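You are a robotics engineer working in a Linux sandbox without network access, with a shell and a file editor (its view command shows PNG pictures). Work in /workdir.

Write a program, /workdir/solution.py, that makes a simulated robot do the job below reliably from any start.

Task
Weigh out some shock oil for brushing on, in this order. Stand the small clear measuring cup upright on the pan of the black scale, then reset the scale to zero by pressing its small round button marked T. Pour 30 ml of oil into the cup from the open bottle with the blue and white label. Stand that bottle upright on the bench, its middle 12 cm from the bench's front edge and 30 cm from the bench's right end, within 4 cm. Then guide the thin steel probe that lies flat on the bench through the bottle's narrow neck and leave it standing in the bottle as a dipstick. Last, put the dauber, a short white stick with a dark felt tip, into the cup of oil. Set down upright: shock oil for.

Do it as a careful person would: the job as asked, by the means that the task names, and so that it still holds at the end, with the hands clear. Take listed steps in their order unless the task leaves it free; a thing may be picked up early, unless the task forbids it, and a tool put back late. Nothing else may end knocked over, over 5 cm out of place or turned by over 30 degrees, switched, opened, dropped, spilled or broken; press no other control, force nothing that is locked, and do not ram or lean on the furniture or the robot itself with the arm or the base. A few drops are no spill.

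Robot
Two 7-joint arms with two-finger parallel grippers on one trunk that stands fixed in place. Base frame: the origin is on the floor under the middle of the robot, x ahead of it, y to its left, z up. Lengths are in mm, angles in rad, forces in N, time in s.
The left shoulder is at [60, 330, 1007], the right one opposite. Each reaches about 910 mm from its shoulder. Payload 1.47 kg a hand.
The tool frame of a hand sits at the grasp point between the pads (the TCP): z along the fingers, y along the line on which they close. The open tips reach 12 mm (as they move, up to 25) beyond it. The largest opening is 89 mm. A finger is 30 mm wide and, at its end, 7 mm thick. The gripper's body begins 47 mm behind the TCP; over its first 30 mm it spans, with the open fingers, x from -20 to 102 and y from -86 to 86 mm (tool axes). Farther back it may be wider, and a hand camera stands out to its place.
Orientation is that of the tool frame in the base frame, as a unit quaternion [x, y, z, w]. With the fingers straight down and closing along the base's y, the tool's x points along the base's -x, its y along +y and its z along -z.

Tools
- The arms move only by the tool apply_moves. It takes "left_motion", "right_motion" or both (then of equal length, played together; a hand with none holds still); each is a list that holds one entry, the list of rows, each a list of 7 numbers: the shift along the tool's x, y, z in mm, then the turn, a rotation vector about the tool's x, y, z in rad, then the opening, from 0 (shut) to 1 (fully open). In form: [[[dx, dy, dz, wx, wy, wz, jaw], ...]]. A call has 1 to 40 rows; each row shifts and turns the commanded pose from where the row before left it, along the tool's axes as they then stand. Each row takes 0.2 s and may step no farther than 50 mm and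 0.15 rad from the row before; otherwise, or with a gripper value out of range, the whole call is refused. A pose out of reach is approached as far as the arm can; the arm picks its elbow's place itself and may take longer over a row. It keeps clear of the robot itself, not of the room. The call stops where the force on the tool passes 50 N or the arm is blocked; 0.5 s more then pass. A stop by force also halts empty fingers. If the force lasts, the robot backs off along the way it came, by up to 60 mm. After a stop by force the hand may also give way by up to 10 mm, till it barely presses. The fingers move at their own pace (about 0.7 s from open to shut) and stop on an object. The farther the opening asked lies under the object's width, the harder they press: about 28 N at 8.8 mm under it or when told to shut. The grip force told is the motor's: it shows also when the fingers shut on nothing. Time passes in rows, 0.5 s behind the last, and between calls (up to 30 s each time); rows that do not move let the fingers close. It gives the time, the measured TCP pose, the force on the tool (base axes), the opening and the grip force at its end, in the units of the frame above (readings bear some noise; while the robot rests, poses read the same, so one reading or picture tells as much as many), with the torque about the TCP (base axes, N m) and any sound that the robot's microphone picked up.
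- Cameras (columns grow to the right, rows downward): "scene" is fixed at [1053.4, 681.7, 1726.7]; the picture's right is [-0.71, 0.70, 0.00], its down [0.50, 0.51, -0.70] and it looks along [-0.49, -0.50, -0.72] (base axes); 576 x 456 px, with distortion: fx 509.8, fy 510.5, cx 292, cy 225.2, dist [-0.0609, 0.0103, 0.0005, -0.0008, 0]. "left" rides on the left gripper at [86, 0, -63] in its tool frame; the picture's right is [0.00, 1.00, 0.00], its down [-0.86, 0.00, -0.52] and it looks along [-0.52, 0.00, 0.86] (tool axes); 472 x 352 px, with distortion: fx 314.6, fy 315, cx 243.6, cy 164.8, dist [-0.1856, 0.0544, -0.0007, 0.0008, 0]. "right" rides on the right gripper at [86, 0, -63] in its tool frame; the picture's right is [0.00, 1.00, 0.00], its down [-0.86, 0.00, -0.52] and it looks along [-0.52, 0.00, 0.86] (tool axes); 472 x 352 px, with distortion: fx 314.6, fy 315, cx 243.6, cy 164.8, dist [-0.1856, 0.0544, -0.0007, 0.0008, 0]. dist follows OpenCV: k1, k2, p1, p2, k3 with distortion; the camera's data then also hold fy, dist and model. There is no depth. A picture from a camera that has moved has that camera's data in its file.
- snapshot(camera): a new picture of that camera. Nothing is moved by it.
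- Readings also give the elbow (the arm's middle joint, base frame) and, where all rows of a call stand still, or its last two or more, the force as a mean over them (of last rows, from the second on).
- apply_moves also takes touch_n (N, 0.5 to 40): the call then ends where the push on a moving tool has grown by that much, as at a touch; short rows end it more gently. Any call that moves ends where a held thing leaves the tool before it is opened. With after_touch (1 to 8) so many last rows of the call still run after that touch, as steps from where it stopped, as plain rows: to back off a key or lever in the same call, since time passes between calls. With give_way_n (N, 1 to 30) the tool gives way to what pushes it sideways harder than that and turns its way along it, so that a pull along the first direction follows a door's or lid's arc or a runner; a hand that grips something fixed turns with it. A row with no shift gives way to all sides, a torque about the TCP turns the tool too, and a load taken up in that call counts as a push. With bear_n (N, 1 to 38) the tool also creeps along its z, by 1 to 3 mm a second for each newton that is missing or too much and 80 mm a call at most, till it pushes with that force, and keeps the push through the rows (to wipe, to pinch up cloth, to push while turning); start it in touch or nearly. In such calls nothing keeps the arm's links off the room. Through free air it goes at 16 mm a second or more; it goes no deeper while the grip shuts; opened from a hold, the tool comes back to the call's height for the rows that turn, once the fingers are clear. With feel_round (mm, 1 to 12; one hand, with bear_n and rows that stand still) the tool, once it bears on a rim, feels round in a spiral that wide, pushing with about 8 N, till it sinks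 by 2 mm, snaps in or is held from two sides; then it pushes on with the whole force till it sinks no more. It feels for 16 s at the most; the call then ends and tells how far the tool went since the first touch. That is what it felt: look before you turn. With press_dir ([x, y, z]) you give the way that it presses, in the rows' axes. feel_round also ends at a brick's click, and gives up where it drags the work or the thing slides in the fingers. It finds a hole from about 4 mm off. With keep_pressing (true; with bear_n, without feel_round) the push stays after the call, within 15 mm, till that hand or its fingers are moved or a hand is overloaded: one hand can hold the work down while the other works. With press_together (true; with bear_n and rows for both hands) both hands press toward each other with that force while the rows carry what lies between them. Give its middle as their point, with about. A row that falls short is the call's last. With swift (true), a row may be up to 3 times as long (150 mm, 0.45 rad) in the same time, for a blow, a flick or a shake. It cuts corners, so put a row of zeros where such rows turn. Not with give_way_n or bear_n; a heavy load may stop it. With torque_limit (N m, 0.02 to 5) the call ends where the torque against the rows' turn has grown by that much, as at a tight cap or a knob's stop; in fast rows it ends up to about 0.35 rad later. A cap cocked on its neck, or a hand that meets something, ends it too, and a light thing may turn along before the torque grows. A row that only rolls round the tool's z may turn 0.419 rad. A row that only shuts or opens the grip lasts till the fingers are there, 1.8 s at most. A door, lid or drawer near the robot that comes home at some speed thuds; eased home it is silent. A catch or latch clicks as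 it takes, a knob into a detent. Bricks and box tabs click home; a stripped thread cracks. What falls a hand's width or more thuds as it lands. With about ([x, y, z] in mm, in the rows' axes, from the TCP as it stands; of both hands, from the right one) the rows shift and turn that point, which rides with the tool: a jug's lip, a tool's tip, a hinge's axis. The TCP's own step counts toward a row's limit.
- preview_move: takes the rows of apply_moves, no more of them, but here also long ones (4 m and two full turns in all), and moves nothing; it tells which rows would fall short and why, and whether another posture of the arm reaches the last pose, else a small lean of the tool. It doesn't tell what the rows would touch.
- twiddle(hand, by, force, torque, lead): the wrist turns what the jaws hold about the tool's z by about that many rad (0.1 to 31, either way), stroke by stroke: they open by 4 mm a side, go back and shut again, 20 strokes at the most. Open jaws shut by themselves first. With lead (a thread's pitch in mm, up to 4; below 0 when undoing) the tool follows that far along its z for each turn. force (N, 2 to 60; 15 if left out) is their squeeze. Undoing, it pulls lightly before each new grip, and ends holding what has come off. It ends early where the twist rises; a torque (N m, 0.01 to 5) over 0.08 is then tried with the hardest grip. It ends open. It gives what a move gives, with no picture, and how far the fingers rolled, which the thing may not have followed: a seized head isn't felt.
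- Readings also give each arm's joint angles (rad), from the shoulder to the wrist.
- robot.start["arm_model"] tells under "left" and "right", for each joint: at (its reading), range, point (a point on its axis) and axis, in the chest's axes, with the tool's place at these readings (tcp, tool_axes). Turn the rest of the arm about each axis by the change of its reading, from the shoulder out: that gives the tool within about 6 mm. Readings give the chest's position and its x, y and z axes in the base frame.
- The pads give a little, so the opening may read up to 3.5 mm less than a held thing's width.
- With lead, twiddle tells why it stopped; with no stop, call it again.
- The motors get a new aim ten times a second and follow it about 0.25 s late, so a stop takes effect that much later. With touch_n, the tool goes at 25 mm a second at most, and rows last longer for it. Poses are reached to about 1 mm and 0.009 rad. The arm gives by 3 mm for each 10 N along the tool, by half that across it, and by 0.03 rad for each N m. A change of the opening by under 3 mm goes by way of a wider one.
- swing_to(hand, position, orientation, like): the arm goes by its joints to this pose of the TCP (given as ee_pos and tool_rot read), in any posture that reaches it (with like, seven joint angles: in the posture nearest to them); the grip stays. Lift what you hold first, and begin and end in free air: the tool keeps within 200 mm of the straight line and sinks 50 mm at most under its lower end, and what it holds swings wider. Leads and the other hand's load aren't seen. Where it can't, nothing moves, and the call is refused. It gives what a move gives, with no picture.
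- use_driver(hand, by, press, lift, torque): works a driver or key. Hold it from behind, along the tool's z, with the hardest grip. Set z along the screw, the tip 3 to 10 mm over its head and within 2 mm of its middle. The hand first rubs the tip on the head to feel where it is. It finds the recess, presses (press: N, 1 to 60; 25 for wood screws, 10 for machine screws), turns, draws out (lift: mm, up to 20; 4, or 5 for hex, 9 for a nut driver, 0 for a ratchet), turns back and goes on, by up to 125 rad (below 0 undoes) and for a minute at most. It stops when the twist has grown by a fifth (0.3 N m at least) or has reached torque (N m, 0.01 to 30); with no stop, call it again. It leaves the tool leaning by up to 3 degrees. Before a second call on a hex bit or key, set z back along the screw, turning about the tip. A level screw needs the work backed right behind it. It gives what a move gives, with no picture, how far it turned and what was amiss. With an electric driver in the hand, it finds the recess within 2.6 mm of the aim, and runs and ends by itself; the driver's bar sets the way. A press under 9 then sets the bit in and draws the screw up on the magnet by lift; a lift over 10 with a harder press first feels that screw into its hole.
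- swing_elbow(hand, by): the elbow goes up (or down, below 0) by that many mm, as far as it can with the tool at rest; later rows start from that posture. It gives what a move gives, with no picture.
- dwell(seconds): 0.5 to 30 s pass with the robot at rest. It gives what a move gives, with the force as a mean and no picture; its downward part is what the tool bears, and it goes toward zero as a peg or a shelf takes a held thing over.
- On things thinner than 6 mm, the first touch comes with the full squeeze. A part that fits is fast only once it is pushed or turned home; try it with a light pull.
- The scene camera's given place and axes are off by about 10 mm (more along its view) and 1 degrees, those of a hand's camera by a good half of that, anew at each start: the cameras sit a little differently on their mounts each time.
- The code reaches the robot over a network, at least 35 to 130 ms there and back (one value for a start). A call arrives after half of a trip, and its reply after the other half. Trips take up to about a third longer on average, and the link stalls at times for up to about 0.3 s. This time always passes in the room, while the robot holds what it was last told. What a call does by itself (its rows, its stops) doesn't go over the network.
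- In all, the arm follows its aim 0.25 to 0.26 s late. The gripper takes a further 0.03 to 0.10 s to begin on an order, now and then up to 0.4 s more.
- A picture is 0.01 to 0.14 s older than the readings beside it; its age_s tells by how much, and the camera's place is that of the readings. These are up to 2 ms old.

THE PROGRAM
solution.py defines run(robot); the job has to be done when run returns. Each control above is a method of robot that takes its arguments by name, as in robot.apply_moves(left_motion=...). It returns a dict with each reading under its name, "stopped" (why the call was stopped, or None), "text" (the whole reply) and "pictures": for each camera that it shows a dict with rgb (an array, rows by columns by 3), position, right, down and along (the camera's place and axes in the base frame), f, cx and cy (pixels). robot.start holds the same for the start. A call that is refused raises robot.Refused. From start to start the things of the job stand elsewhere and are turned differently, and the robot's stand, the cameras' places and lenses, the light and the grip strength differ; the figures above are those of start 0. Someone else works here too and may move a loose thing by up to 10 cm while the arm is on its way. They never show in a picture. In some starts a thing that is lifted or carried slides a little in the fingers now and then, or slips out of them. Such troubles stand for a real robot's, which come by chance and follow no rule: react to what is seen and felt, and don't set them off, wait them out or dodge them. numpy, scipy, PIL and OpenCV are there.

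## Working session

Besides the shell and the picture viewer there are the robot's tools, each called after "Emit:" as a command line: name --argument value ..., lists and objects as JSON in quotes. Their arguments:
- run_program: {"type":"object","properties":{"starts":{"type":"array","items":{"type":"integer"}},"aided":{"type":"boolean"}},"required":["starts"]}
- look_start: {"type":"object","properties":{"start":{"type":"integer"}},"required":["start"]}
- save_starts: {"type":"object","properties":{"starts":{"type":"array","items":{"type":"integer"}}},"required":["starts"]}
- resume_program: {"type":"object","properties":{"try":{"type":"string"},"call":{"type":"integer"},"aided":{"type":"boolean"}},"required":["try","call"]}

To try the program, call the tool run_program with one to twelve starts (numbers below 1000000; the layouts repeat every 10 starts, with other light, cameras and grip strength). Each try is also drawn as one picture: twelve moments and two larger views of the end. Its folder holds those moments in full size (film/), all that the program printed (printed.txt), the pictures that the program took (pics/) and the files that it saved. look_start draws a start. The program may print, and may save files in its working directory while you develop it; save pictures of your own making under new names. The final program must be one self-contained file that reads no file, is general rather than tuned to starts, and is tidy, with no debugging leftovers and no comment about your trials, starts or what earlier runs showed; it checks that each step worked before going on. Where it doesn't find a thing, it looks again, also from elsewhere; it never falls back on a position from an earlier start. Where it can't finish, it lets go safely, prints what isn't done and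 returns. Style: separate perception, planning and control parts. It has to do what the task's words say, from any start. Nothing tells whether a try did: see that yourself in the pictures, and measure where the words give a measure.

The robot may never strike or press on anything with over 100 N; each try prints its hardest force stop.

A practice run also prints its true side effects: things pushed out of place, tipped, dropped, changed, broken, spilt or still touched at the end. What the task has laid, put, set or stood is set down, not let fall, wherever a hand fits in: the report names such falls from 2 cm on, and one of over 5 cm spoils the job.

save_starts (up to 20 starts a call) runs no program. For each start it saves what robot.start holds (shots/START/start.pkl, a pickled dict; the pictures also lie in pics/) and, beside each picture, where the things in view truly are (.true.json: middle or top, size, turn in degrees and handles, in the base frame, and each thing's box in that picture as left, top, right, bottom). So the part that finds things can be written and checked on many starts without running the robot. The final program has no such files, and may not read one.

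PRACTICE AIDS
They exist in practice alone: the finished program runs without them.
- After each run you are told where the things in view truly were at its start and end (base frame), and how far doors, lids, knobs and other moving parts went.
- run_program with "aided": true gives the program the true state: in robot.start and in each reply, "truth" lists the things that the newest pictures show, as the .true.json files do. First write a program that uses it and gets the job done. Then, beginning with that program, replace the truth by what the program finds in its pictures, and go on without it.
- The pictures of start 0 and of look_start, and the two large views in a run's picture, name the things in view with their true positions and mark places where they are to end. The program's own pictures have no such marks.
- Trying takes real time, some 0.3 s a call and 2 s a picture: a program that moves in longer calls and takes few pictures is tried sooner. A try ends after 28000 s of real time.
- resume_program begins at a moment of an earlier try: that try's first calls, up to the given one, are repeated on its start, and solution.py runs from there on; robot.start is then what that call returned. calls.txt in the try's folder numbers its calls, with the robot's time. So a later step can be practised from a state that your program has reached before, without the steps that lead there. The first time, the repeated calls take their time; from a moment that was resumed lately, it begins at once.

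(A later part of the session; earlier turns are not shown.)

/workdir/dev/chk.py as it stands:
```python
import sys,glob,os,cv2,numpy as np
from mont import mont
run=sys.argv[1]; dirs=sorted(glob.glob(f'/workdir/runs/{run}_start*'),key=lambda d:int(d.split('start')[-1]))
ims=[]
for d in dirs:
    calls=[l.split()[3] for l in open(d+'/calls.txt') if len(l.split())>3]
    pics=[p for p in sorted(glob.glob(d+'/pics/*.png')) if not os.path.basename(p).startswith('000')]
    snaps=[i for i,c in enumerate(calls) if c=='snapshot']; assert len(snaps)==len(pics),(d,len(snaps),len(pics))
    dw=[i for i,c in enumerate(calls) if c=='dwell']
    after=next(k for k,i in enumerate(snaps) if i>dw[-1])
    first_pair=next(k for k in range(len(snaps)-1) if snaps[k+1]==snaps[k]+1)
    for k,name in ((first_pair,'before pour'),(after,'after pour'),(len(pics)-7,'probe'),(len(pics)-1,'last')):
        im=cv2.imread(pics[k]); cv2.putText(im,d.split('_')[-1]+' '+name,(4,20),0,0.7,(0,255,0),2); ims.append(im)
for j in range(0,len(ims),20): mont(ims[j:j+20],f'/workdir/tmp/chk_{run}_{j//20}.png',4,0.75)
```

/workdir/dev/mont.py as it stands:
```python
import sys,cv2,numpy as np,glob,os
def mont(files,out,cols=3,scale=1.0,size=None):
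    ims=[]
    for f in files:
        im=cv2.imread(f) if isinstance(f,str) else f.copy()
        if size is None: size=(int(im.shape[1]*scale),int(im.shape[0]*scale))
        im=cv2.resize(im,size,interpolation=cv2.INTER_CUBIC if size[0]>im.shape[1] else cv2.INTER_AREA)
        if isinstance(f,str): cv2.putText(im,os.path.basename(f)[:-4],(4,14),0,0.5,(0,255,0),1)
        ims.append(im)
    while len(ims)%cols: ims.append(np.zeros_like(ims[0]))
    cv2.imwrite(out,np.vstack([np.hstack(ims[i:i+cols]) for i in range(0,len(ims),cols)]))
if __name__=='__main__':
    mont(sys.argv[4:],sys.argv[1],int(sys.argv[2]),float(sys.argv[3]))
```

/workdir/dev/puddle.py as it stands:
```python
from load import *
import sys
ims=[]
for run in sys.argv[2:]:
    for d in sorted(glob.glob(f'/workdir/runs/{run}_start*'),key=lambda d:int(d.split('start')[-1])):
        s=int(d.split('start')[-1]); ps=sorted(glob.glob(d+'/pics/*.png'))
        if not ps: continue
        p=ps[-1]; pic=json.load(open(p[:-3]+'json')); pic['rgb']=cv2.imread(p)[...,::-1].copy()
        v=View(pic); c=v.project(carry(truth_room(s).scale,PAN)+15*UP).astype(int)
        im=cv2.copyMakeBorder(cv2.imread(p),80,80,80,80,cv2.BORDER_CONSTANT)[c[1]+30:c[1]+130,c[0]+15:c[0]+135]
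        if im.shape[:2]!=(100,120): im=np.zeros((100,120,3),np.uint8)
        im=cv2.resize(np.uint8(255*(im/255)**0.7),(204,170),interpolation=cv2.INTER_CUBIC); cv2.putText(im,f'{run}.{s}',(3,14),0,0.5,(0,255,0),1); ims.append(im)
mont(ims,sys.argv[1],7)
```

Emit:
run_program --starts '[22010,23021,24032,25043,26054,27065,28076,29087,30098,31109]'

```text
start 22010: the program ran to its end; ended at 426 s after 293 calls; force stops 0; side effects: none; picture: runs/037_start22010/film.png
truly, at the start (base frame, mm): measuring cup middle [692.0, 233.0, 885.0], turned 98.0 degrees; kitchen scale pan top [638.0, 0.0, 878.0], turned -90.0 degrees; kitchen scale tare button middle [534.0, -55.0, 879.0], slid to -0.0 (shut 0.0, open 2.0); shock oil bottle middle [581.0, 236.0, 909.0], turned -122.0 degrees; bench front top [605.0, 100.0, 860.0], turned -90.0 degrees; steel probe middle [575.0, -320.0, 863.0], turned -90.0 degrees; shock oil top [581.0, 236.0, 864.0], turned -122.0 degrees; felt dauber middle [492.0, 402.0, 895.0], turned -155.0 degrees; kitchen scale middle [620.0, 0.0, 869.0], turned -90.0 degrees
truly, at the end (base frame, mm): measuring cup middle [638.0, 2.0, 903.0], turned 94.0 degrees; kitchen scale pan top [638.0, 0.0, 878.0], turned -90.0 degrees; kitchen scale tare button middle [534.0, -55.0, 879.0], slid to -0.0 (shut 0.0, open 2.0); shock oil bottle middle [596.0, -198.0, 909.0], turned -142.0 degrees; bench front top [605.0, 100.0, 860.0], turned -90.0 degrees; steel probe middle [596.0, -195.0, 938.0], turned 178.0 degrees; shock oil top [596.0, -198.0, 864.0], turned -142.0 degrees; felt dauber middle [636.0, 0.0, 917.0], turned 166.0 degrees; pinion gear middle [747.0, 389.0, 865.0], turned -40.0 degrees; pinion gear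 middle [763.0, 428.0, 865.0], turned -90.0 degrees; oil bottle cap middle [770.0, 330.0, 867.0], turned -90.0 degrees; steering wheel of the transmitter middle [811.0, -218.0, 1016.0], turned to -0.0 degrees (shut 0.0, open 35.0); sponge middle [770.0, -253.0, 876.0]; pinion gear middle [786.0, 378.0, 865.0], turned 10.0 degrees
truly, parts that move: kitchen scale tare button slides from 0 (shut) to 2 (open) mm: -0 at the start, -0 to 1.4 on the way, -0 at the end; steering wheel of the transmitter turns from 0 (shut) to 35 (open) degrees: -0 at the start, -0 to -0 on the way, -0 at the end; transmitter switch slides from 0 (shut) to 8 (open) mm: 0 at the start, 0 to 0 on the way, 0 at the end; battery hatch turns from 0 (shut) to 150 (open) degrees: -0 at the start, -0 to -0 on the way, -0 at the end; throttle trigger slides from 0 (shut) to 12 (open) mm: -0 at the start, -0 to -0 on the way, -0 at the end
Done, with 29 g of oil in the cup.

start 23021: the program ran to its end; ended at 432 s after 289 calls; force stops 0; side effects: none; picture: runs/037_start23021/film.png
truly, at the start (base frame, mm): measuring cup middle [724.0, 264.0, 885.0], turned 153.0 degrees; kitchen scale pan top [688.0, 50.0, 878.0], turned -90.0 degrees; kitchen scale tare button middle [584.0, -5.0, 879.0], slid to -0.0 (shut 0.0, open 2.0); shock oil bottle middle [646.0, 298.0, 909.0], turned 146.0 degrees; bench front top [655.0, 150.0, 860.0], turned -90.0 degrees; steel probe middle [625.0, -270.0, 863.0], turned -90.0 degrees; shock oil top [646.0, 298.0, 864.0], turned 146.0 degrees; felt dauber middle [603.0, 405.0, 895.0], turned 143.0 degrees; kitchen scale middle [670.0, 50.0, 869.0], turned -90.0 degrees
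truly, at the end (base frame, mm): measuring cup middle [687.0, 50.0, 903.0], turned 125.0 degrees; kitchen scale pan top [688.0, 50.0, 878.0], turned -90.0 degrees; kitchen scale tare button middle [584.0, -5.0, 879.0], slid to -0.0 (shut 0.0, open 2.0); shock oil bottle middle [645.0, -147.0, 909.0], turned 95.0 degrees; bench front top [655.0, 150.0, 860.0], turned -90.0 degrees; steel probe middle [648.0, -147.0, 938.0], turned 173.0 degrees; shock oil top [645.0, -147.0, 864.0], turned 95.0 degrees; felt dauber middle [687.0, 52.0, 917.0], turned 112.0 degrees
truly, parts that move: kitchen scale tare button slides from 0 (shut) to 2 (open) mm: -0 at the start, -0 to 1.4 on the way, -0 at the end; steering wheel of the transmitter turns from 0 (shut) to 35 (open) degrees: -0 at the start, -0 to -0 on the way, -0 at the end; transmitter switch slides from 0 (shut) to 8 (open) mm: 0 at the start, 0 to 0 on the way, 0 at the end; battery hatch turns from 0 (shut) to 150 (open) degrees: -0 at the start, -0 to -0 on the way, -0 at the end; throttle trigger slides from 0 (shut) to 12 (open) mm: -0 at the start, -0 to -0 on the way, -0 at the end
Done, with 28 g of oil in the cup.

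start 24032: the program ran to its end; ended at 419 s after 290 calls; force stops 0; side effects: none; picture: runs/037_start24032/film.png
truly, at the start (base frame, mm): measuring cup middle [662.0, 175.0, 885.0], turned 145.0 degrees; kitchen scale pan top [688.0, 0.0, 878.0], turned -90.0 degrees; kitchen scale tare button middle [584.0, -55.0, 879.0], slid to -0.0 (shut 0.0, open 2.0); shock oil bottle middle [783.0, 186.0, 909.0], turned 147.0 degrees; bench front top [655.0, 100.0, 860.0], turned -90.0 degrees; steel probe middle [626.0, -320.0, 863.0], turned -90.0 degrees; shock oil top [783.0, 186.0, 864.0], turned 147.0 degrees; felt dauber middle [724.0, 343.0, 895.0], turned -67.0 degrees; kitchen scale middle [670.0, 0.0, 869.0], turned -90.0 degrees
truly, at the end (base frame, mm): measuring cup middle [687.0, 1.0, 903.0], turned 131.0 degrees; kitchen scale pan top [688.0, 0.0, 878.0], turned -90.0 degrees; kitchen scale tare button middle [584.0, -55.0, 879.0], slid to -0.0 (shut 0.0, open 2.0); shock oil bottle middle [647.0, -196.0, 909.0], turned 116.0 degrees; bench front top [655.0, 100.0, 860.0], turned -90.0 degrees; steel probe middle [650.0, -197.0, 938.0], turned -174.0 degrees; shock oil top [647.0, -196.0, 864.0], turned 116.0 degrees; felt dauber middle [688.0, 2.0, 917.0], turned -96.0 degrees
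truly, parts that move: kitchen scale tare button slides from 0 (shut) to 2 (open) mm: -0 at the start, -0 to 1.4 on the way, -0 at the end; steering wheel of the transmitter turns from 0 (shut) to 35 (open) degrees: -0 at the start, -0 to -0 on the way, -0 at the end; transmitter switch slides from 0 (shut) to 8 (open) mm: 0 at the start, 0 to 0 on the way, 0 at the end; battery hatch turns from 0 (shut) to 150 (open) degrees: -0 at the start, -0 to -0 on the way, -0 at the end; throttle trigger slides from 0 (shut) to 12 (open) mm: -0 at the start, -0 to -0 on the way, -0 at the end
Done, with 29 g of oil in the cup.

start 25043: the program ran to its end; ended at 451 s after 301 calls; force stops 0; side effects: none; picture: runs/037_start25043/film.png
truly, at the start (base frame, mm): measuring cup middle [730.0, 225.0, 885.0], turned -107.0 degrees; kitchen scale pan top [638.0, 0.0, 878.0], turned -90.0 degrees; kitchen scale tare button middle [534.0, -55.0, 879.0], slid to -0.0 (shut 0.0, open 2.0); shock oil bottle middle [632.0, 245.0, 909.0], turned 54.0 degrees; bench front top [605.0, 100.0, 860.0], turned -90.0 degrees; steel probe middle [575.0, -320.0, 863.0], turned -90.0 degrees; shock oil top [632.0, 245.0, 864.0], turned 54.0 degrees; felt dauber middle [536.0, 281.0, 895.0], turned -118.0 degrees; kitchen scale middle [620.0, 0.0, 869.0], turned -90.0 degrees
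truly, at the end (base frame, mm): measuring cup middle [638.0, 2.0, 903.0], turned -98.0 degrees; kitchen scale pan top [638.0, 0.0, 878.0], turned -90.0 degrees; kitchen scale tare button middle [534.0, -55.0, 879.0], slid to -0.0 (shut 0.0, open 2.0); shock oil bottle middle [596.0, -198.0, 909.0], turned 108.0 degrees; bench front top [605.0, 100.0, 860.0], turned -90.0 degrees; steel probe middle [597.0, -195.0, 938.0], turned -179.0 degrees; shock oil top [596.0, -198.0, 864.0], turned 108.0 degrees; felt dauber middle [636.0, 0.0, 917.0], turned -142.0 degrees; pinion gear middle [747.0, 389.0, 865.0], turned -40.0 degrees; pinion gear middle [763.0, 428.0, 865.0], turned -90.0 degrees; oil bottle cap middle [770.0, 330.0, 867.0], turned -90.0 degrees; steering wheel of the transmitter middle [811.0, -218.0, 1016.0], turned to -0.0 degrees (shut 0.0, open 35.0); pinion gear middle [786.0, 378.0, 865.0], turned 10.0 degrees; sponge middle [770.0, -253.0, 876.0]
truly, parts that move: kitchen scale tare button slides from 0 (shut) to 2 (open) mm: -0 at the start, -0 to 1.4 on the way, -0 at the end; steering wheel of the transmitter turns from 0 (shut) to 35 (open) degrees: -0 at the start, -0 to -0 on the way, -0 at the end; transmitter switch slides from 0 (shut) to 8 (open) mm: 0 at the start, 0 to 0 on the way, 0 at the end; battery hatch turns from 0 (shut) to 150 (open) degrees: -0 at the start, -0 to -0 on the way, -0 at the end; throttle trigger slides from 0 (shut) to 12 (open) mm: -0 at the start, -0 to -0 on the way, -0 at the end
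Done, with 30 g of oil in the cup.

start 26054: the program ran to its end; ended at 426 s after 280 calls; force stops 0; side effects: none; picture: runs/037_start26054/film.png
truly, at the start (base frame, mm): measuring cup middle [603.0, 223.0, 885.0], turned 36.0 degrees; kitchen scale pan top [688.0, 50.0, 878.0], turned -90.0 degrees; kitchen scale tare button middle [584.0, -5.0, 879.0], slid to -0.0 (shut 0.0, open 2.0); shock oil bottle middle [677.0, 269.0, 909.0], turned 146.0 degrees; bench front top [655.0, 150.0, 860.0], turned -90.0 degrees; steel probe middle [625.0, -270.0, 863.0], turned -90.0 degrees; shock oil top [677.0, 269.0, 864.0], turned 146.0 degrees; felt dauber middle [568.0, 552.0, 895.0], turned -104.0 degrees; kitchen scale middle [670.0, 50.0, 869.0], turned -90.0 degrees
truly, at the end (base frame, mm): measuring cup middle [686.0, 50.0, 903.0], turned 25.0 degrees; kitchen scale pan top [688.0, 50.0, 878.0], turned -90.0 degrees; kitchen scale tare button middle [584.0, -5.0, 879.0], slid to -0.0 (shut 0.0, open 2.0); shock oil bottle middle [644.0, -149.0, 909.0], turned 113.0 degrees; bench front top [655.0, 150.0, 860.0], turned -90.0 degrees; steel probe middle [646.0, -151.0, 938.0], turned -160.0 degrees; shock oil top [644.0, -149.0, 864.0], turned 113.0 degrees; felt dauber middle [682.0, 49.0, 917.0], turned -153.0 degrees
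truly, parts that move: kitchen scale tare button slides from 0 (shut) to 2 (open) mm: -0 at the start, -0 to 1.4 on the way, -0 at the end; steering wheel of the transmitter turns from 0 (shut) to 35 (open) degrees: -0 at the start, -0 to -0 on the way, -0 at the end; transmitter switch slides from 0 (shut) to 8 (open) mm: 0 at the start, 0 to 0 on the way, 0 at the end; battery hatch turns from 0 (shut) to 150 (open) degrees: -0 at the start, -0 to -0 on the way, -0 at the end; throttle trigger slides from 0 (shut) to 12 (open) mm: -0 at the start, -0 to -0 on the way, -0 at the end; speed dial turns from 0 (shut) to 180 (open) degrees: 0 at the start, 0 to 0 on the way, 0 at the end
Done, with 29 g of oil in the cup.

start 27065: the program ran to its end; ended at 423 s after 281 calls; force stops 0; side effects: none; picture: runs/037_start27065/film.png
truly, at the start (base frame, mm): measuring cup middle [683.0, 247.0, 885.0], turned -110.0 degrees; kitchen scale pan top [688.0, 50.0, 878.0], turned -90.0 degrees; kitchen scale tare button middle [584.0, -5.0, 879.0], slid to -0.0 (shut 0.0, open 2.0); shock oil bottle middle [783.0, 237.0, 909.0], turned 174.0 degrees; bench front top [655.0, 150.0, 860.0], turned -90.0 degrees; steel probe middle [625.0, -270.0, 863.0], turned -90.0 degrees; shock oil top [783.0, 237.0, 864.0], turned 174.0 degrees; felt dauber middle [690.0, 442.0, 895.0], turned 14.0 degrees
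truly, at the end (base frame, mm): measuring cup middle [688.0, 50.0, 903.0], turned -127.0 degrees; kitchen scale pan top [688.0, 50.0, 878.0], turned -90.0 degrees; kitchen scale tare button middle [584.0, -5.0, 879.0], slid to -0.0 (shut 0.0, open 2.0); shock oil bottle middle [644.0, -151.0, 909.0], turned 142.0 degrees; bench front top [655.0, 150.0, 860.0], turned -90.0 degrees; steel probe middle [643.0, -148.0, 938.0], turned -162.0 degrees; shock oil top [644.0, -151.0, 864.0], turned 142.0 degrees; felt dauber middle [688.0, 49.0, 917.0], turned -20.0 degrees
truly, parts that move: kitchen scale tare button slides from 0 (shut) to 2 (open) mm: -0 at the start, -0 to 1.4 on the way, -0 at the end; steering wheel of the transmitter turns from 0 (shut) to 35 (open) degrees: -0 at the start, -0 to -0 on the way, -0 at the end; transmitter switch slides from 0 (shut) to 8 (open) mm: 0 at the start, 0 to 0 on the way, 0 at the end; battery hatch turns from 0 (shut) to 150 (open) degrees: -0 at the start, -0 to -0 on the way, -0 at the end; throttle trigger slides from 0 (shut) to 12 (open) mm: -0 at the start, -0 to -0 on the way, -0 at the end
Done, with 28 g of oil in the cup.

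start 28076: the program ran to its end; ended at 458 s after 308 calls; force stops 0; side effects: none; picture: runs/037_start28076/film.png
truly, at the start (base frame, mm): measuring cup middle [690.0, 164.0, 885.0], turned 130.0 degrees; kitchen scale pan top [738.0, 0.0, 878.0], turned -90.0 degrees; kitchen scale tare button middle [634.0, -55.0, 879.0], slid to -0.0 (shut 0.0, open 2.0); shock oil bottle middle [810.0, 238.0, 909.0], turned -121.0 degrees; bench front top [705.0, 100.0, 860.0], turned -90.0 degrees; steel probe middle [675.0, -320.0, 863.0], turned -90.0 degrees; shock oil top [810.0, 238.0, 864.0], turned -121.0 degrees; felt dauber middle [693.0, 438.0, 895.0], turned -104.0 degrees
truly, at the end (base frame, mm): measuring cup middle [738.0, 0.0, 903.0], turned 118.0 degrees; kitchen scale pan top [738.0, 0.0, 878.0], turned -90.0 degrees; kitchen scale tare button middle [634.0, -55.0, 879.0], slid to -0.0 (shut 0.0, open 2.0); shock oil bottle middle [700.0, -201.0, 909.0], turned -153.0 degrees; bench front top [705.0, 100.0, 860.0], turned -90.0 degrees; steel probe middle [703.0, -199.0, 938.0], turned -170.0 degrees; shock oil top [700.0, -201.0, 864.0], turned -153.0 degrees; felt dauber middle [737.0, -2.0, 917.0], turned -140.0 degrees
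truly, parts that move: kitchen scale tare button slides from 0 (shut) to 2 (open) mm: -0 at the start, -0 to 1.4 on the way, -0 at the end; steering wheel of the transmitter turns from 0 (shut) to 35 (open) degrees: -0 at the start, -0 to -0 on the way, -0 at the end; transmitter switch slides from 0 (shut) to 8 (open) mm: 0 at the start, 0 to 0 on the way, 0 at the end; battery hatch turns from 0 (shut) to 150 (open) degrees: -0 at the start, -0 to -0 on the way, -0 at the end; throttle trigger slides from 0 (shut) to 12 (open) mm: -0 at the start, -0 to -0 on the way, -0 at the end
Mishap: the cup is not where it was.
Done, with 29 g of oil in the cup.

start 29087: the program ran to its end; ended at 423 s after 290 calls; force stops 0; side effects: none; picture: runs/037_start29087/film.png
truly, at the start (base frame, mm): measuring cup middle [766.0, 222.0, 885.0], turned -15.0 degrees; kitchen scale pan top [688.0, 0.0, 878.0], turned -90.0 degrees; kitchen scale tare button middle [584.0, -55.0, 879.0], slid to -0.0 (shut 0.0, open 2.0); shock oil bottle middle [696.0, 201.0, 909.0], turned -87.0 degrees; bench front top [655.0, 100.0, 860.0], turned -90.0 degrees; steel probe middle [626.0, -320.0, 863.0], turned -90.0 degrees; shock oil top [696.0, 201.0, 864.0], turned -87.0 degrees; felt dauber middle [622.0, 128.0, 895.0], turned -117.0 degrees; kitchen scale middle [670.0, 0.0, 869.0], turned -90.0 degrees
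truly, at the end (base frame, mm): measuring cup middle [687.0, 2.0, 903.0], turned -33.0 degrees; kitchen scale pan top [688.0, 0.0, 878.0], turned -90.0 degrees; kitchen scale tare button middle [584.0, -55.0, 879.0], slid to -0.0 (shut 0.0, open 2.0); shock oil bottle middle [647.0, -198.0, 909.0], turned -87.0 degrees; bench front top [655.0, 100.0, 860.0], turned -90.0 degrees; steel probe middle [645.0, -195.0, 938.0], turned -172.0 degrees; shock oil top [647.0, -198.0, 864.0], turned -87.0 degrees; felt dauber middle [687.0, 1.0, 917.0], turned -126.0 degrees
truly, parts that move: kitchen scale tare button slides from 0 (shut) to 2 (open) mm: -0 at the start, -0 to 1.5 on the way, -0 at the end; steering wheel of the transmitter turns from 0 (shut) to 35 (open) degrees: -0 at the start, -0 to -0 on the way, -0 at the end; transmitter switch slides from 0 (shut) to 8 (open) mm: 0 at the start, 0 to 0 on the way, 0 at the end; battery hatch turns from 0 (shut) to 150 (open) degrees: -0 at the start, -0 to -0 on the way, -0 at the end; throttle trigger slides from 0 (shut) to 12 (open) mm: -0 at the start, -0 to -0 on the way, -0 at the end
Done, with 29 g of oil in the cup.

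start 30098: the program ran to its end; ended at 430 s after 284 calls; force stops 0; side effects: none; picture: runs/037_start30098/film.png
truly, at the start (base frame, mm): measuring cup middle [703.0, 186.0, 885.0], turned -167.0 degrees; kitchen scale pan top [738.0, 50.0, 878.0], turned -90.0 degrees; kitchen scale tare button middle [634.0, -5.0, 879.0], slid to -0.0 (shut 0.0, open 2.0); shock oil bottle middle [821.0, 292.0, 909.0], turned -39.0 degrees; bench front top [705.0, 150.0, 860.0], turned -90.0 degrees; steel probe middle [676.0, -270.0, 863.0], turned -90.0 degrees; shock oil top [821.0, 292.0, 864.0], turned -39.0 degrees; felt dauber middle [614.0, 239.0, 895.0], turned -173.0 degrees
truly, at the end (base frame, mm): measuring cup middle [738.0, 50.0, 903.0], turned -132.0 degrees; kitchen scale pan top [738.0, 50.0, 878.0], turned -90.0 degrees; kitchen scale tare button middle [634.0, -5.0, 879.0], slid to -0.0 (shut 0.0, open 2.0); shock oil bottle middle [697.0, -148.0, 909.0], turned -57.0 degrees; bench front top [705.0, 150.0, 860.0], turned -90.0 degrees; steel probe middle [694.0, -148.0, 938.0], turned -174.0 degrees; shock oil top [697.0, -148.0, 864.0], turned -57.0 degrees; felt dauber middle [738.0, 51.0, 917.0], turned 173.0 degrees
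truly, parts that move: kitchen scale tare button slides from 0 (shut) to 2 (open) mm: -0 at the start, -0 to 1.4 on the way, -0 at the end; steering wheel of the transmitter turns from 0 (shut) to 35 (open) degrees: -0 at the start, -0 to -0 on the way, -0 at the end; transmitter switch slides from 0 (shut) to 8 (open) mm: 0 at the start, 0 to 0 on the way, 0 at the end; battery hatch turns from 0 (shut) to 150 (open) degrees: -0 at the start, -0 to -0 on the way, -0 at the end; throttle trigger slides from 0 (shut) to 12 (open) mm: -0 at the start, -0 to -0 on the way, -0 at the end
Done, with 28 g of oil in the cup.

start 31109: the program ran to its end; ended at 431 s after 282 calls; force stops 0; side effects: none; picture: runs/037_start31109/film.png
truly, at the start (base frame, mm): measuring cup middle [747.0, 197.0, 885.0], turned -125.0 degrees; kitchen scale pan top [688.0, 50.0, 878.0], turned -90.0 degrees; kitchen scale tare button middle [584.0, -5.0, 879.0], slid to -0.0 (shut 0.0, open 2.0); shock oil bottle middle [676.0, 268.0, 909.0], turned 74.0 degrees; bench front top [655.0, 150.0, 860.0], turned -90.0 degrees; steel probe middle [625.0, -270.0, 863.0], turned -90.0 degrees; shock oil top [676.0, 268.0, 864.0], turned 74.0 degrees; felt dauber middle [561.0, 164.0, 895.0], turned 117.0 degrees; kitchen scale middle [670.0, 50.0, 869.0], turned -90.0 degrees
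truly, at the end (base frame, mm): measuring cup middle [689.0, 49.0, 903.0], turned -138.0 degrees; kitchen scale pan top [688.0, 50.0, 878.0], turned -90.0 degrees; kitchen scale tare button middle [584.0, -5.0, 879.0], slid to -0.0 (shut 0.0, open 2.0); shock oil bottle middle [649.0, -150.0, 909.0], turned 40.0 degrees; bench front top [655.0, 150.0, 860.0], turned -90.0 degrees; steel probe middle [652.0, -149.0, 938.0], turned 180.0 degrees; shock oil top [649.0, -150.0, 864.0], turned 40.0 degrees; felt dauber middle [689.0, 49.0, 917.0], turned 112.0 degrees
truly, parts that move: kitchen scale tare button slides from 0 (shut) to 2 (open) mm: -0 at the start, -0 to 1.4 on the way, -0 at the end; steering wheel of the transmitter turns from 0 (shut) to 35 (open) degrees: -0 at the start, -0 to -0 on the way, -0 at the end; transmitter switch slides from 0 (shut) to 8 (open) mm: 0 at the start, 0 to 0 on the way, 0 at the end; battery hatch turns from 0 (shut) to 150 (open) degrees: -0 at the start, -0 to -0 on the way, -0 at the end; throttle trigger slides from 0 (shut) to 12 (open) mm: -0 at the start, -0 to -0 on the way, -0 at the end
Done, with 28 g of oil in the cup.
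```

```bash
cd /workdir/dev; cp ../solution.py final_d.py; export OMP_NUM_THREADS=1 OPENBLAS_NUM_THREADS=1; python chk.py 037; python puddle.py ../tmp/pud.png 037; ls -la ../tmp/chk_037* ../tmp/pud.png
```

```text
-rw-r--r-- 1 agent agent 2795979 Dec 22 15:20 ../tmp/chk_037_0.png
-rw-r--r-- 1 agent agent 2858110 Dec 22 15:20 ../tmp/chk_037_1.png
-rw-r--r-- 1 agent agent  437307 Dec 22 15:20 ../tmp/pud.png
```

View /workdir/tmp/chk_037_0.png

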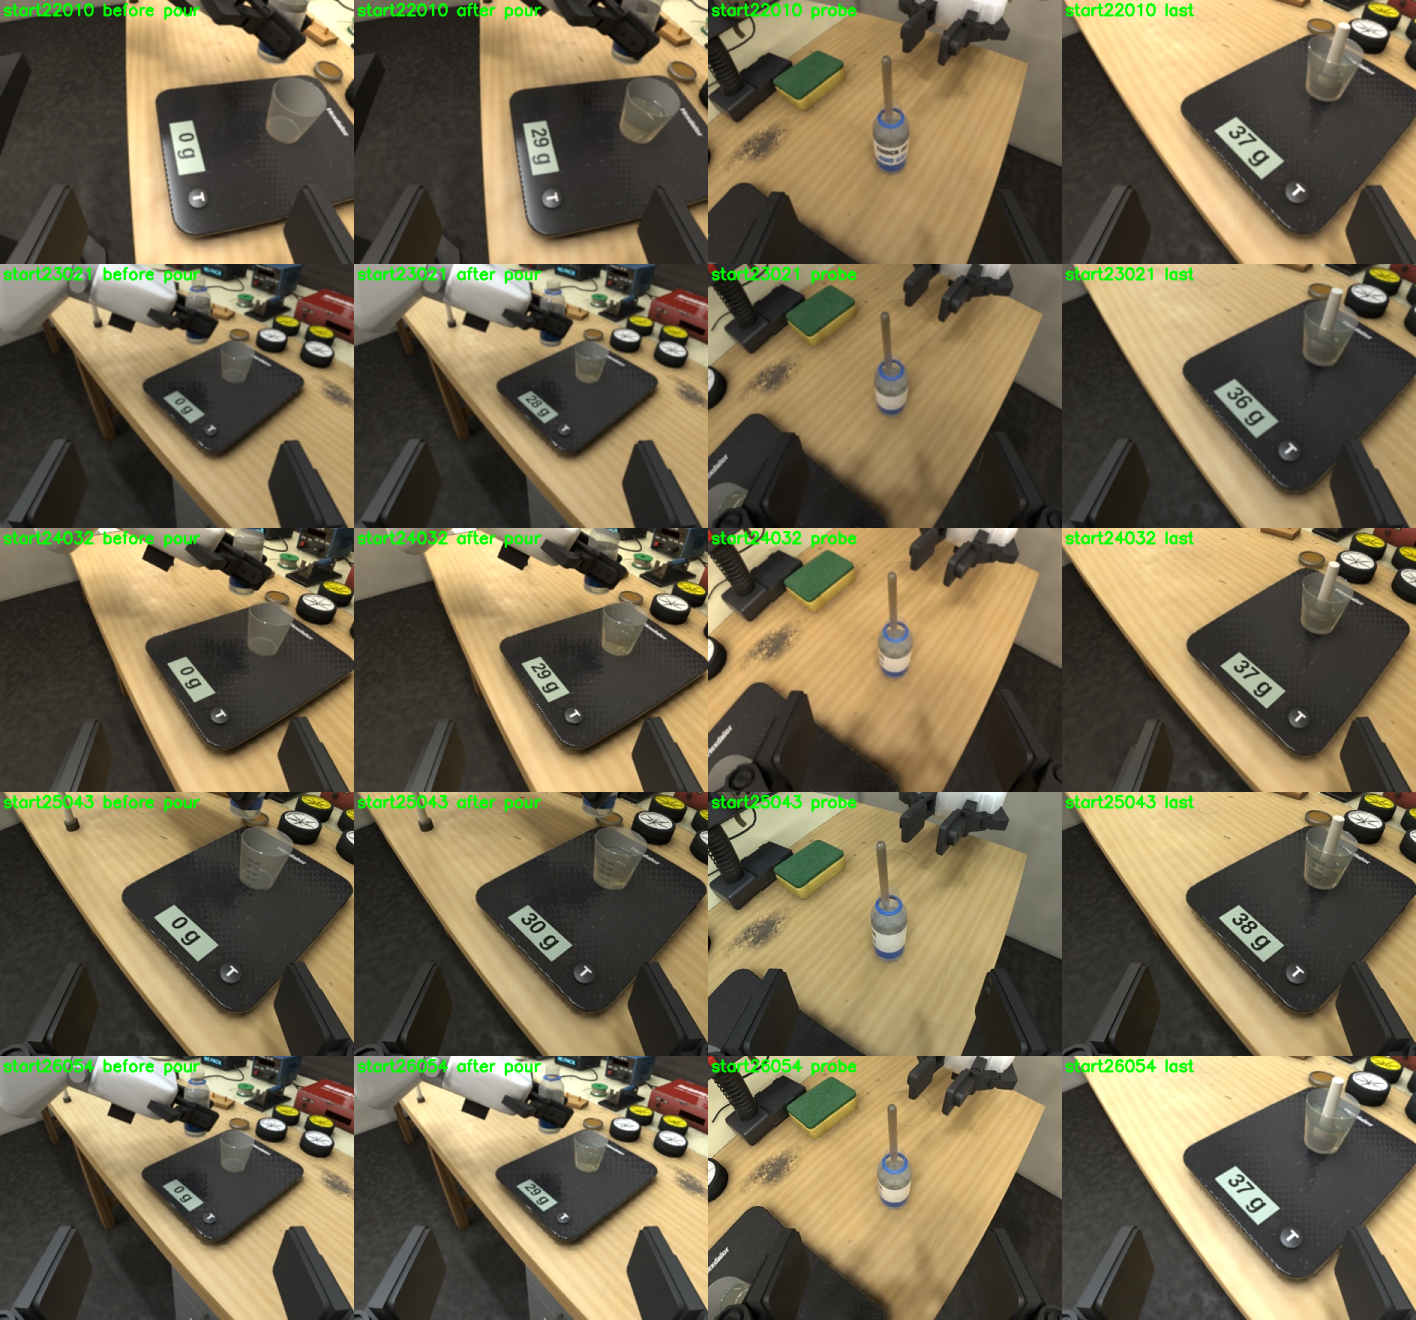

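View /workdir/tmp/chk_037_1.png

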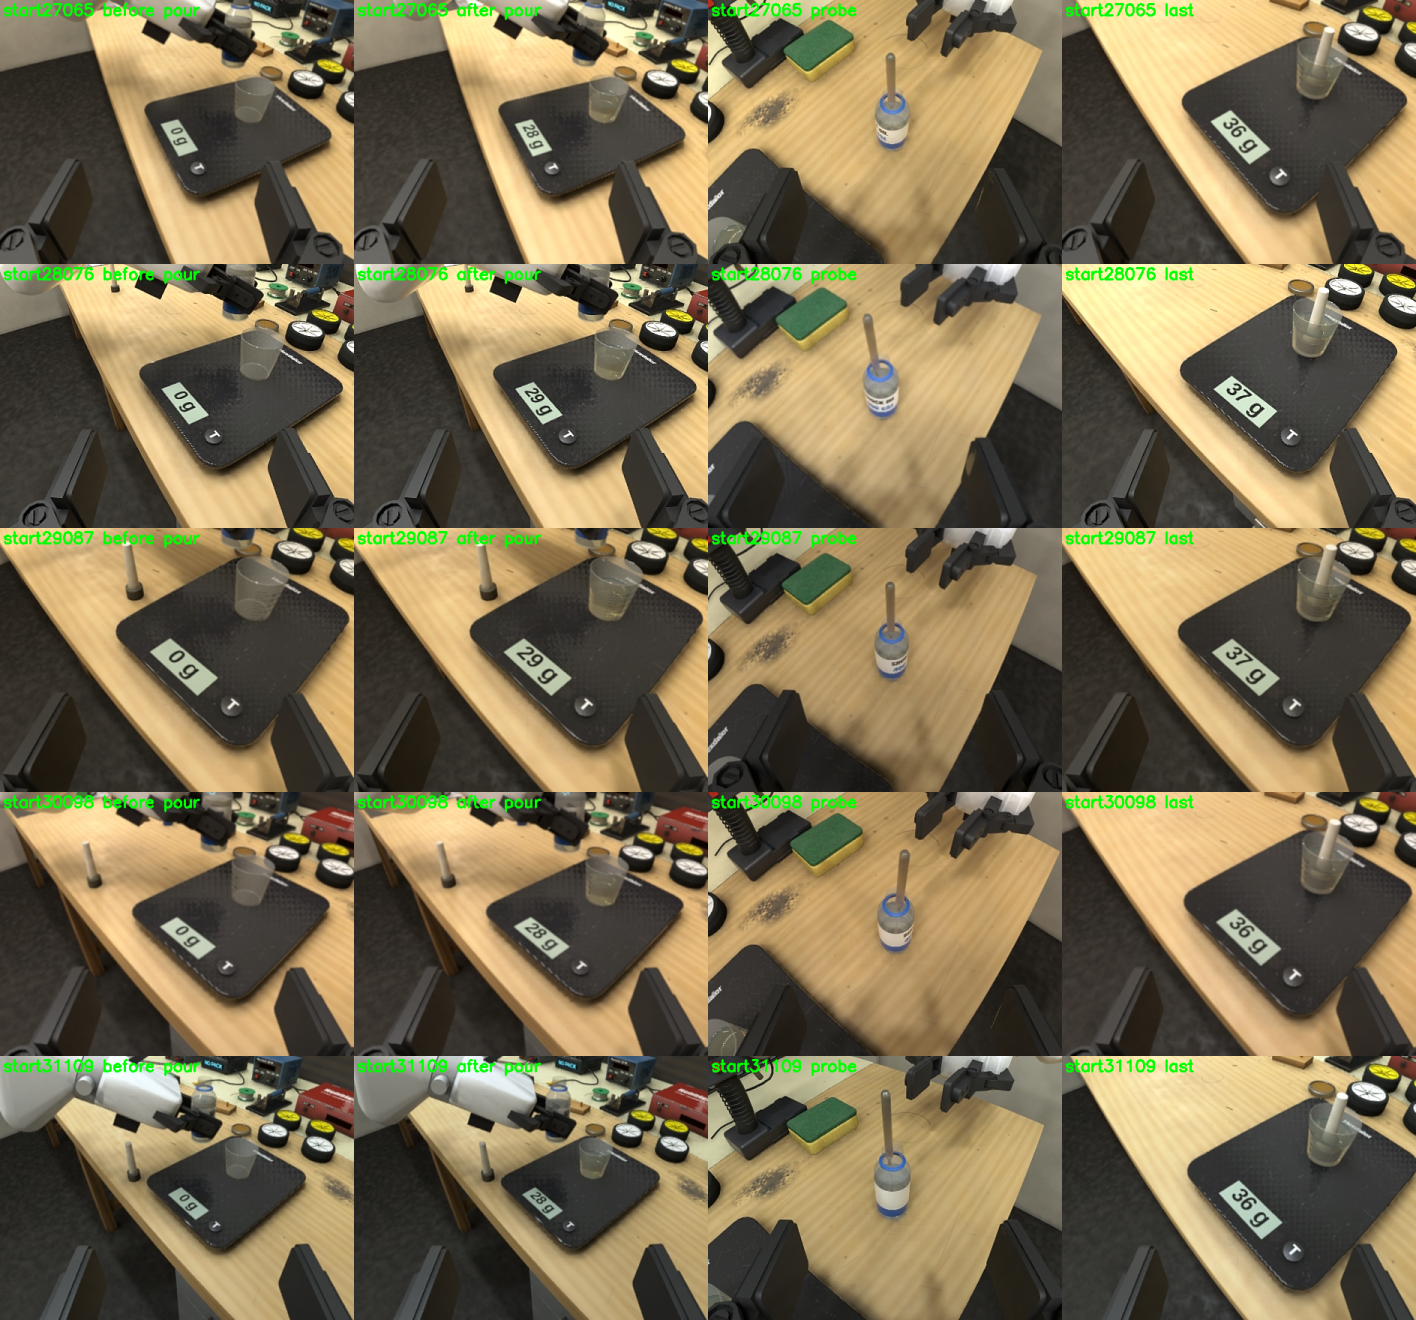

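View /workdir/tmp/pud.png

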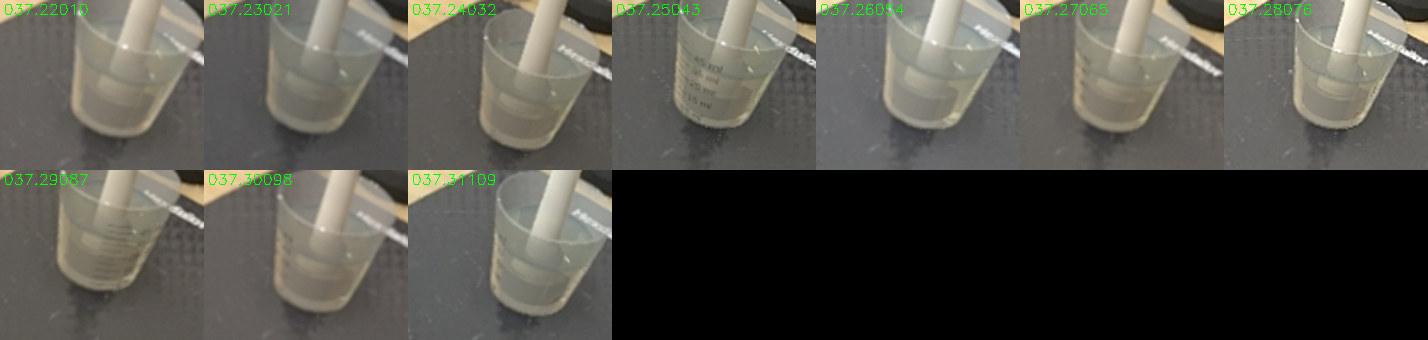

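View /workdir/runs/037_start28076/film.png

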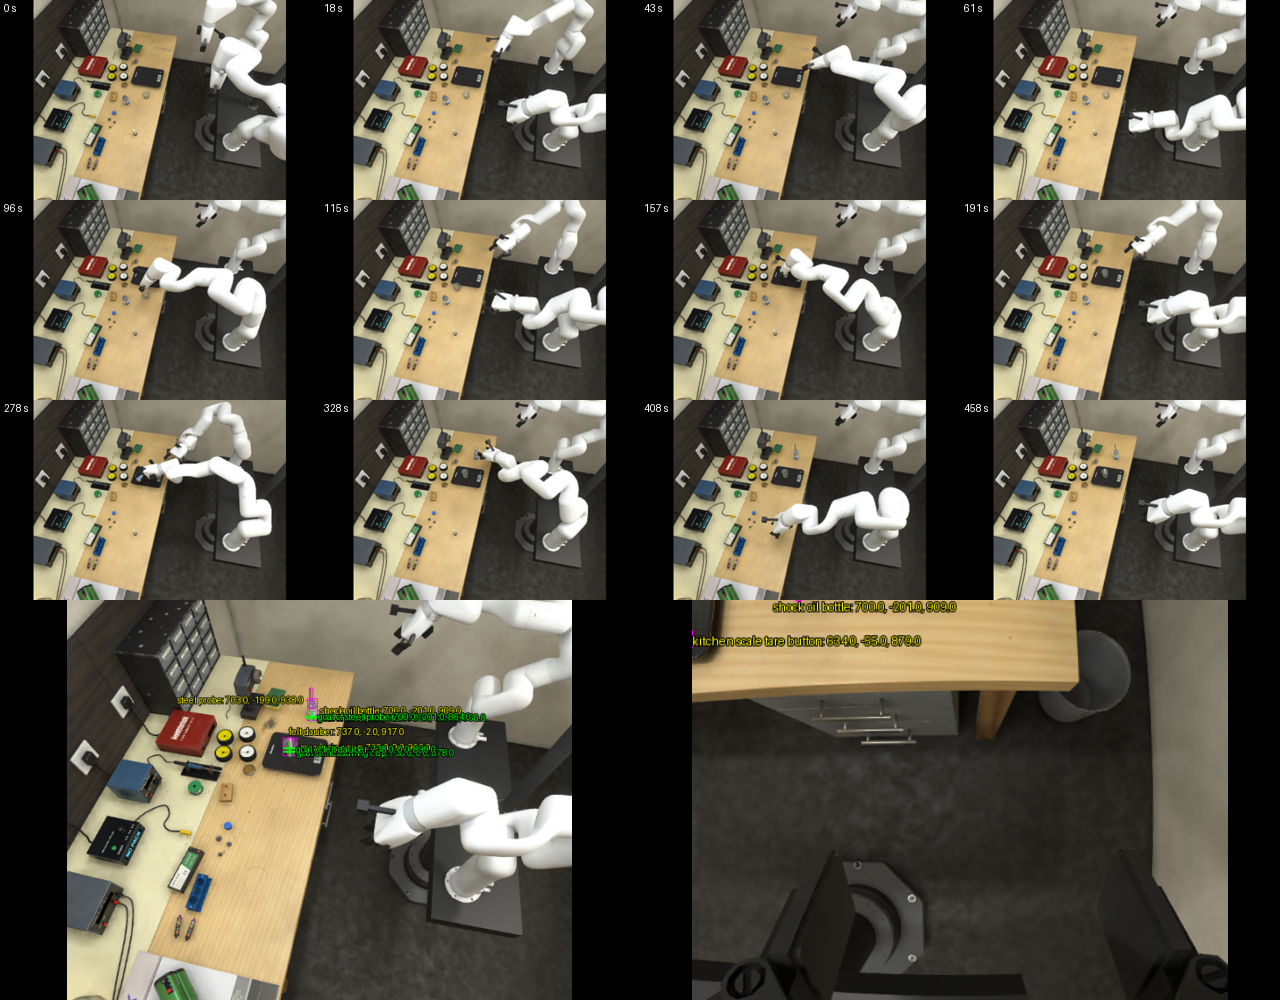

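```bash
cd /workdir; cmp solution.py dev/final_d.py && echo same; grep -n "^import\|^from\|^# ---\|^# ===\|print(" solution.py; echo; grep -n -i "trial\|\bstart [0-9]\|earlier\|\bruns\? \|todo\|aided\|practice\|tested\|np.load\|imread" solution.py; python -m pyflakes solution.py 2>&1 | head; echo; sed -n 1,40p solution.py; echo; ls runs/037_start28076; for d in runs/037_*; do echo $d $(grep -c -i "thud\|left the tool\|leaves\|slipp" $d/calls.txt) "$(cat $d/printed.txt | tr '\n' ' ')"; done; head -5 runs/037_start28076/calls.txt | cut -c1-300
```

```text
same
7:import copy
8:import functools
9:import itertools
10:from dataclasses import dataclass, replace
12:import cv2
13:import numpy as np
14:from scipy import ndimage
15:from scipy.optimize import least_squares
16:from scipy.spatial import cKDTree
17:from scipy.spatial.transform import Rotation
31:# ======================================================================================
33:# ======================================================================================
95:# ======================================================================================
97:# ======================================================================================
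183:# ======================================================================================
185:# ======================================================================================
321:# ======================================================================================
323:# ======================================================================================
420:# ======================================================================================
422:# ======================================================================================
500:# ======================================================================================
502:# ======================================================================================
534:# ======================================================================================
536:# ======================================================================================
906:# ======================================================================================
908:# ======================================================================================
1196:# ======================================================================================
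1198:# ======================================================================================
1455:# ======================================================================================
1457:# ======================================================================================
1575:# ======================================================================================
1577:# ======================================================================================
1842:# ======================================================================================
1844:# ======================================================================================
2031:            print(f"Mishap: {trouble}.")
2033:    print(f"Not done: {', '.join(map(describe, left))}." if left else f"Done, with {job.oil} g of oil in the cup.")

python3.13: No module named pyflakes

"""Weigh out 30 ml of shock oil, then stand the probe in the bottle and the dauber in the cup.

The file has five parts: models of the things, perception, planning, control, and the job.
Lengths are in mm, forces in N, and angles in radians unless a name says degrees.
A pose is a 4 x 4 matrix in the robot's base frame.
"""
import copy
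import functools
import itertools
from dataclasses import dataclass, replace

import cv2
import numpy as np
from scipy import ndimage
from scipy.optimize import least_squares
from scipy.spatial import cKDTree
from scipy.spatial.transform import Rotation

UP = np.array([0.0, 0.0, 1.0])
HANDS = ("left", "right")


class Trouble(Exception):
    """A step did not work out."""


def rating_of(rated):
    return rated[0]


# ======================================================================================
# Geometry
# ======================================================================================

def unit(vector):
    vector = np.asarray(vector, float)
    return vector / np.linalg.norm(vector, axis=-1, keepdims=True)


def heading(angle):

calls.txt
film
film.png
pics
printed.txt
solution.py
runs/037_start22010 0 Done, with 29 g of oil in the cup. 
runs/037_start23021 0 Done, with 28 g of oil in the cup. 
runs/037_start24032 0 Done, with 29 g of oil in the cup. 
runs/037_start25043 0 Done, with 30 g of oil in the cup. 
runs/037_start26054 0 Done, with 29 g of oil in the cup. 
runs/037_start27065 0 Done, with 28 g of oil in the cup. 
runs/037_start28076 0 Mishap: the cup is not where it was. Done, with 29 g of oil in the cup. 
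runs/037_start29087 0 Done, with 29 g of oil in the cup. 
runs/037_start30098 0 Done, with 28 g of oil in the cup. 
runs/037_start31109 0 Done, with 28 g of oil in the cup. 
1 5.9 s apply_moves
2 7.8 s apply_moves
3 10.9 s swing_to
4 12.1 s apply_moves
5 14.8 s apply_moves
```

```bash
cd /workdir; python - <<'E'
import ast,re
s=open('solution.py').read()
t=ast.parse(s)
names=[]
for n in ast.walk(t):
    if isinstance(n,(ast.FunctionDef,ast.ClassDef)): names.append(n.name)
for n in t.body:
    if isinstance(n,ast.Assign):
        for x in ast.walk(n.targets[0]):
            if isinstance(x,ast.Name): names.append(x.id)
print('unused:',[n for n in set(names) if len(re.findall(r'\b'+n+r'\b',s))<2])
import numpy as np
b=[(596,-198,605,100),(645,-147,655,150),(647,-196,655,100),(596,-198,605,100),(644,-149,655,150),(644,-151,655,150),(700,-201,705,100),(647,-198,655,100),(697,-148,705,150),(649,-150,655,150)]
print([round(float(np.hypot(x-(fx-5),y-(fy-300))),1) for x,y,fx,fy in b])
E
```

```text
unused: ['run']
[4.5, 5.8, 5.0, 4.5, 6.1, 6.1, 1.0, 3.6, 3.6, 1.0]
```

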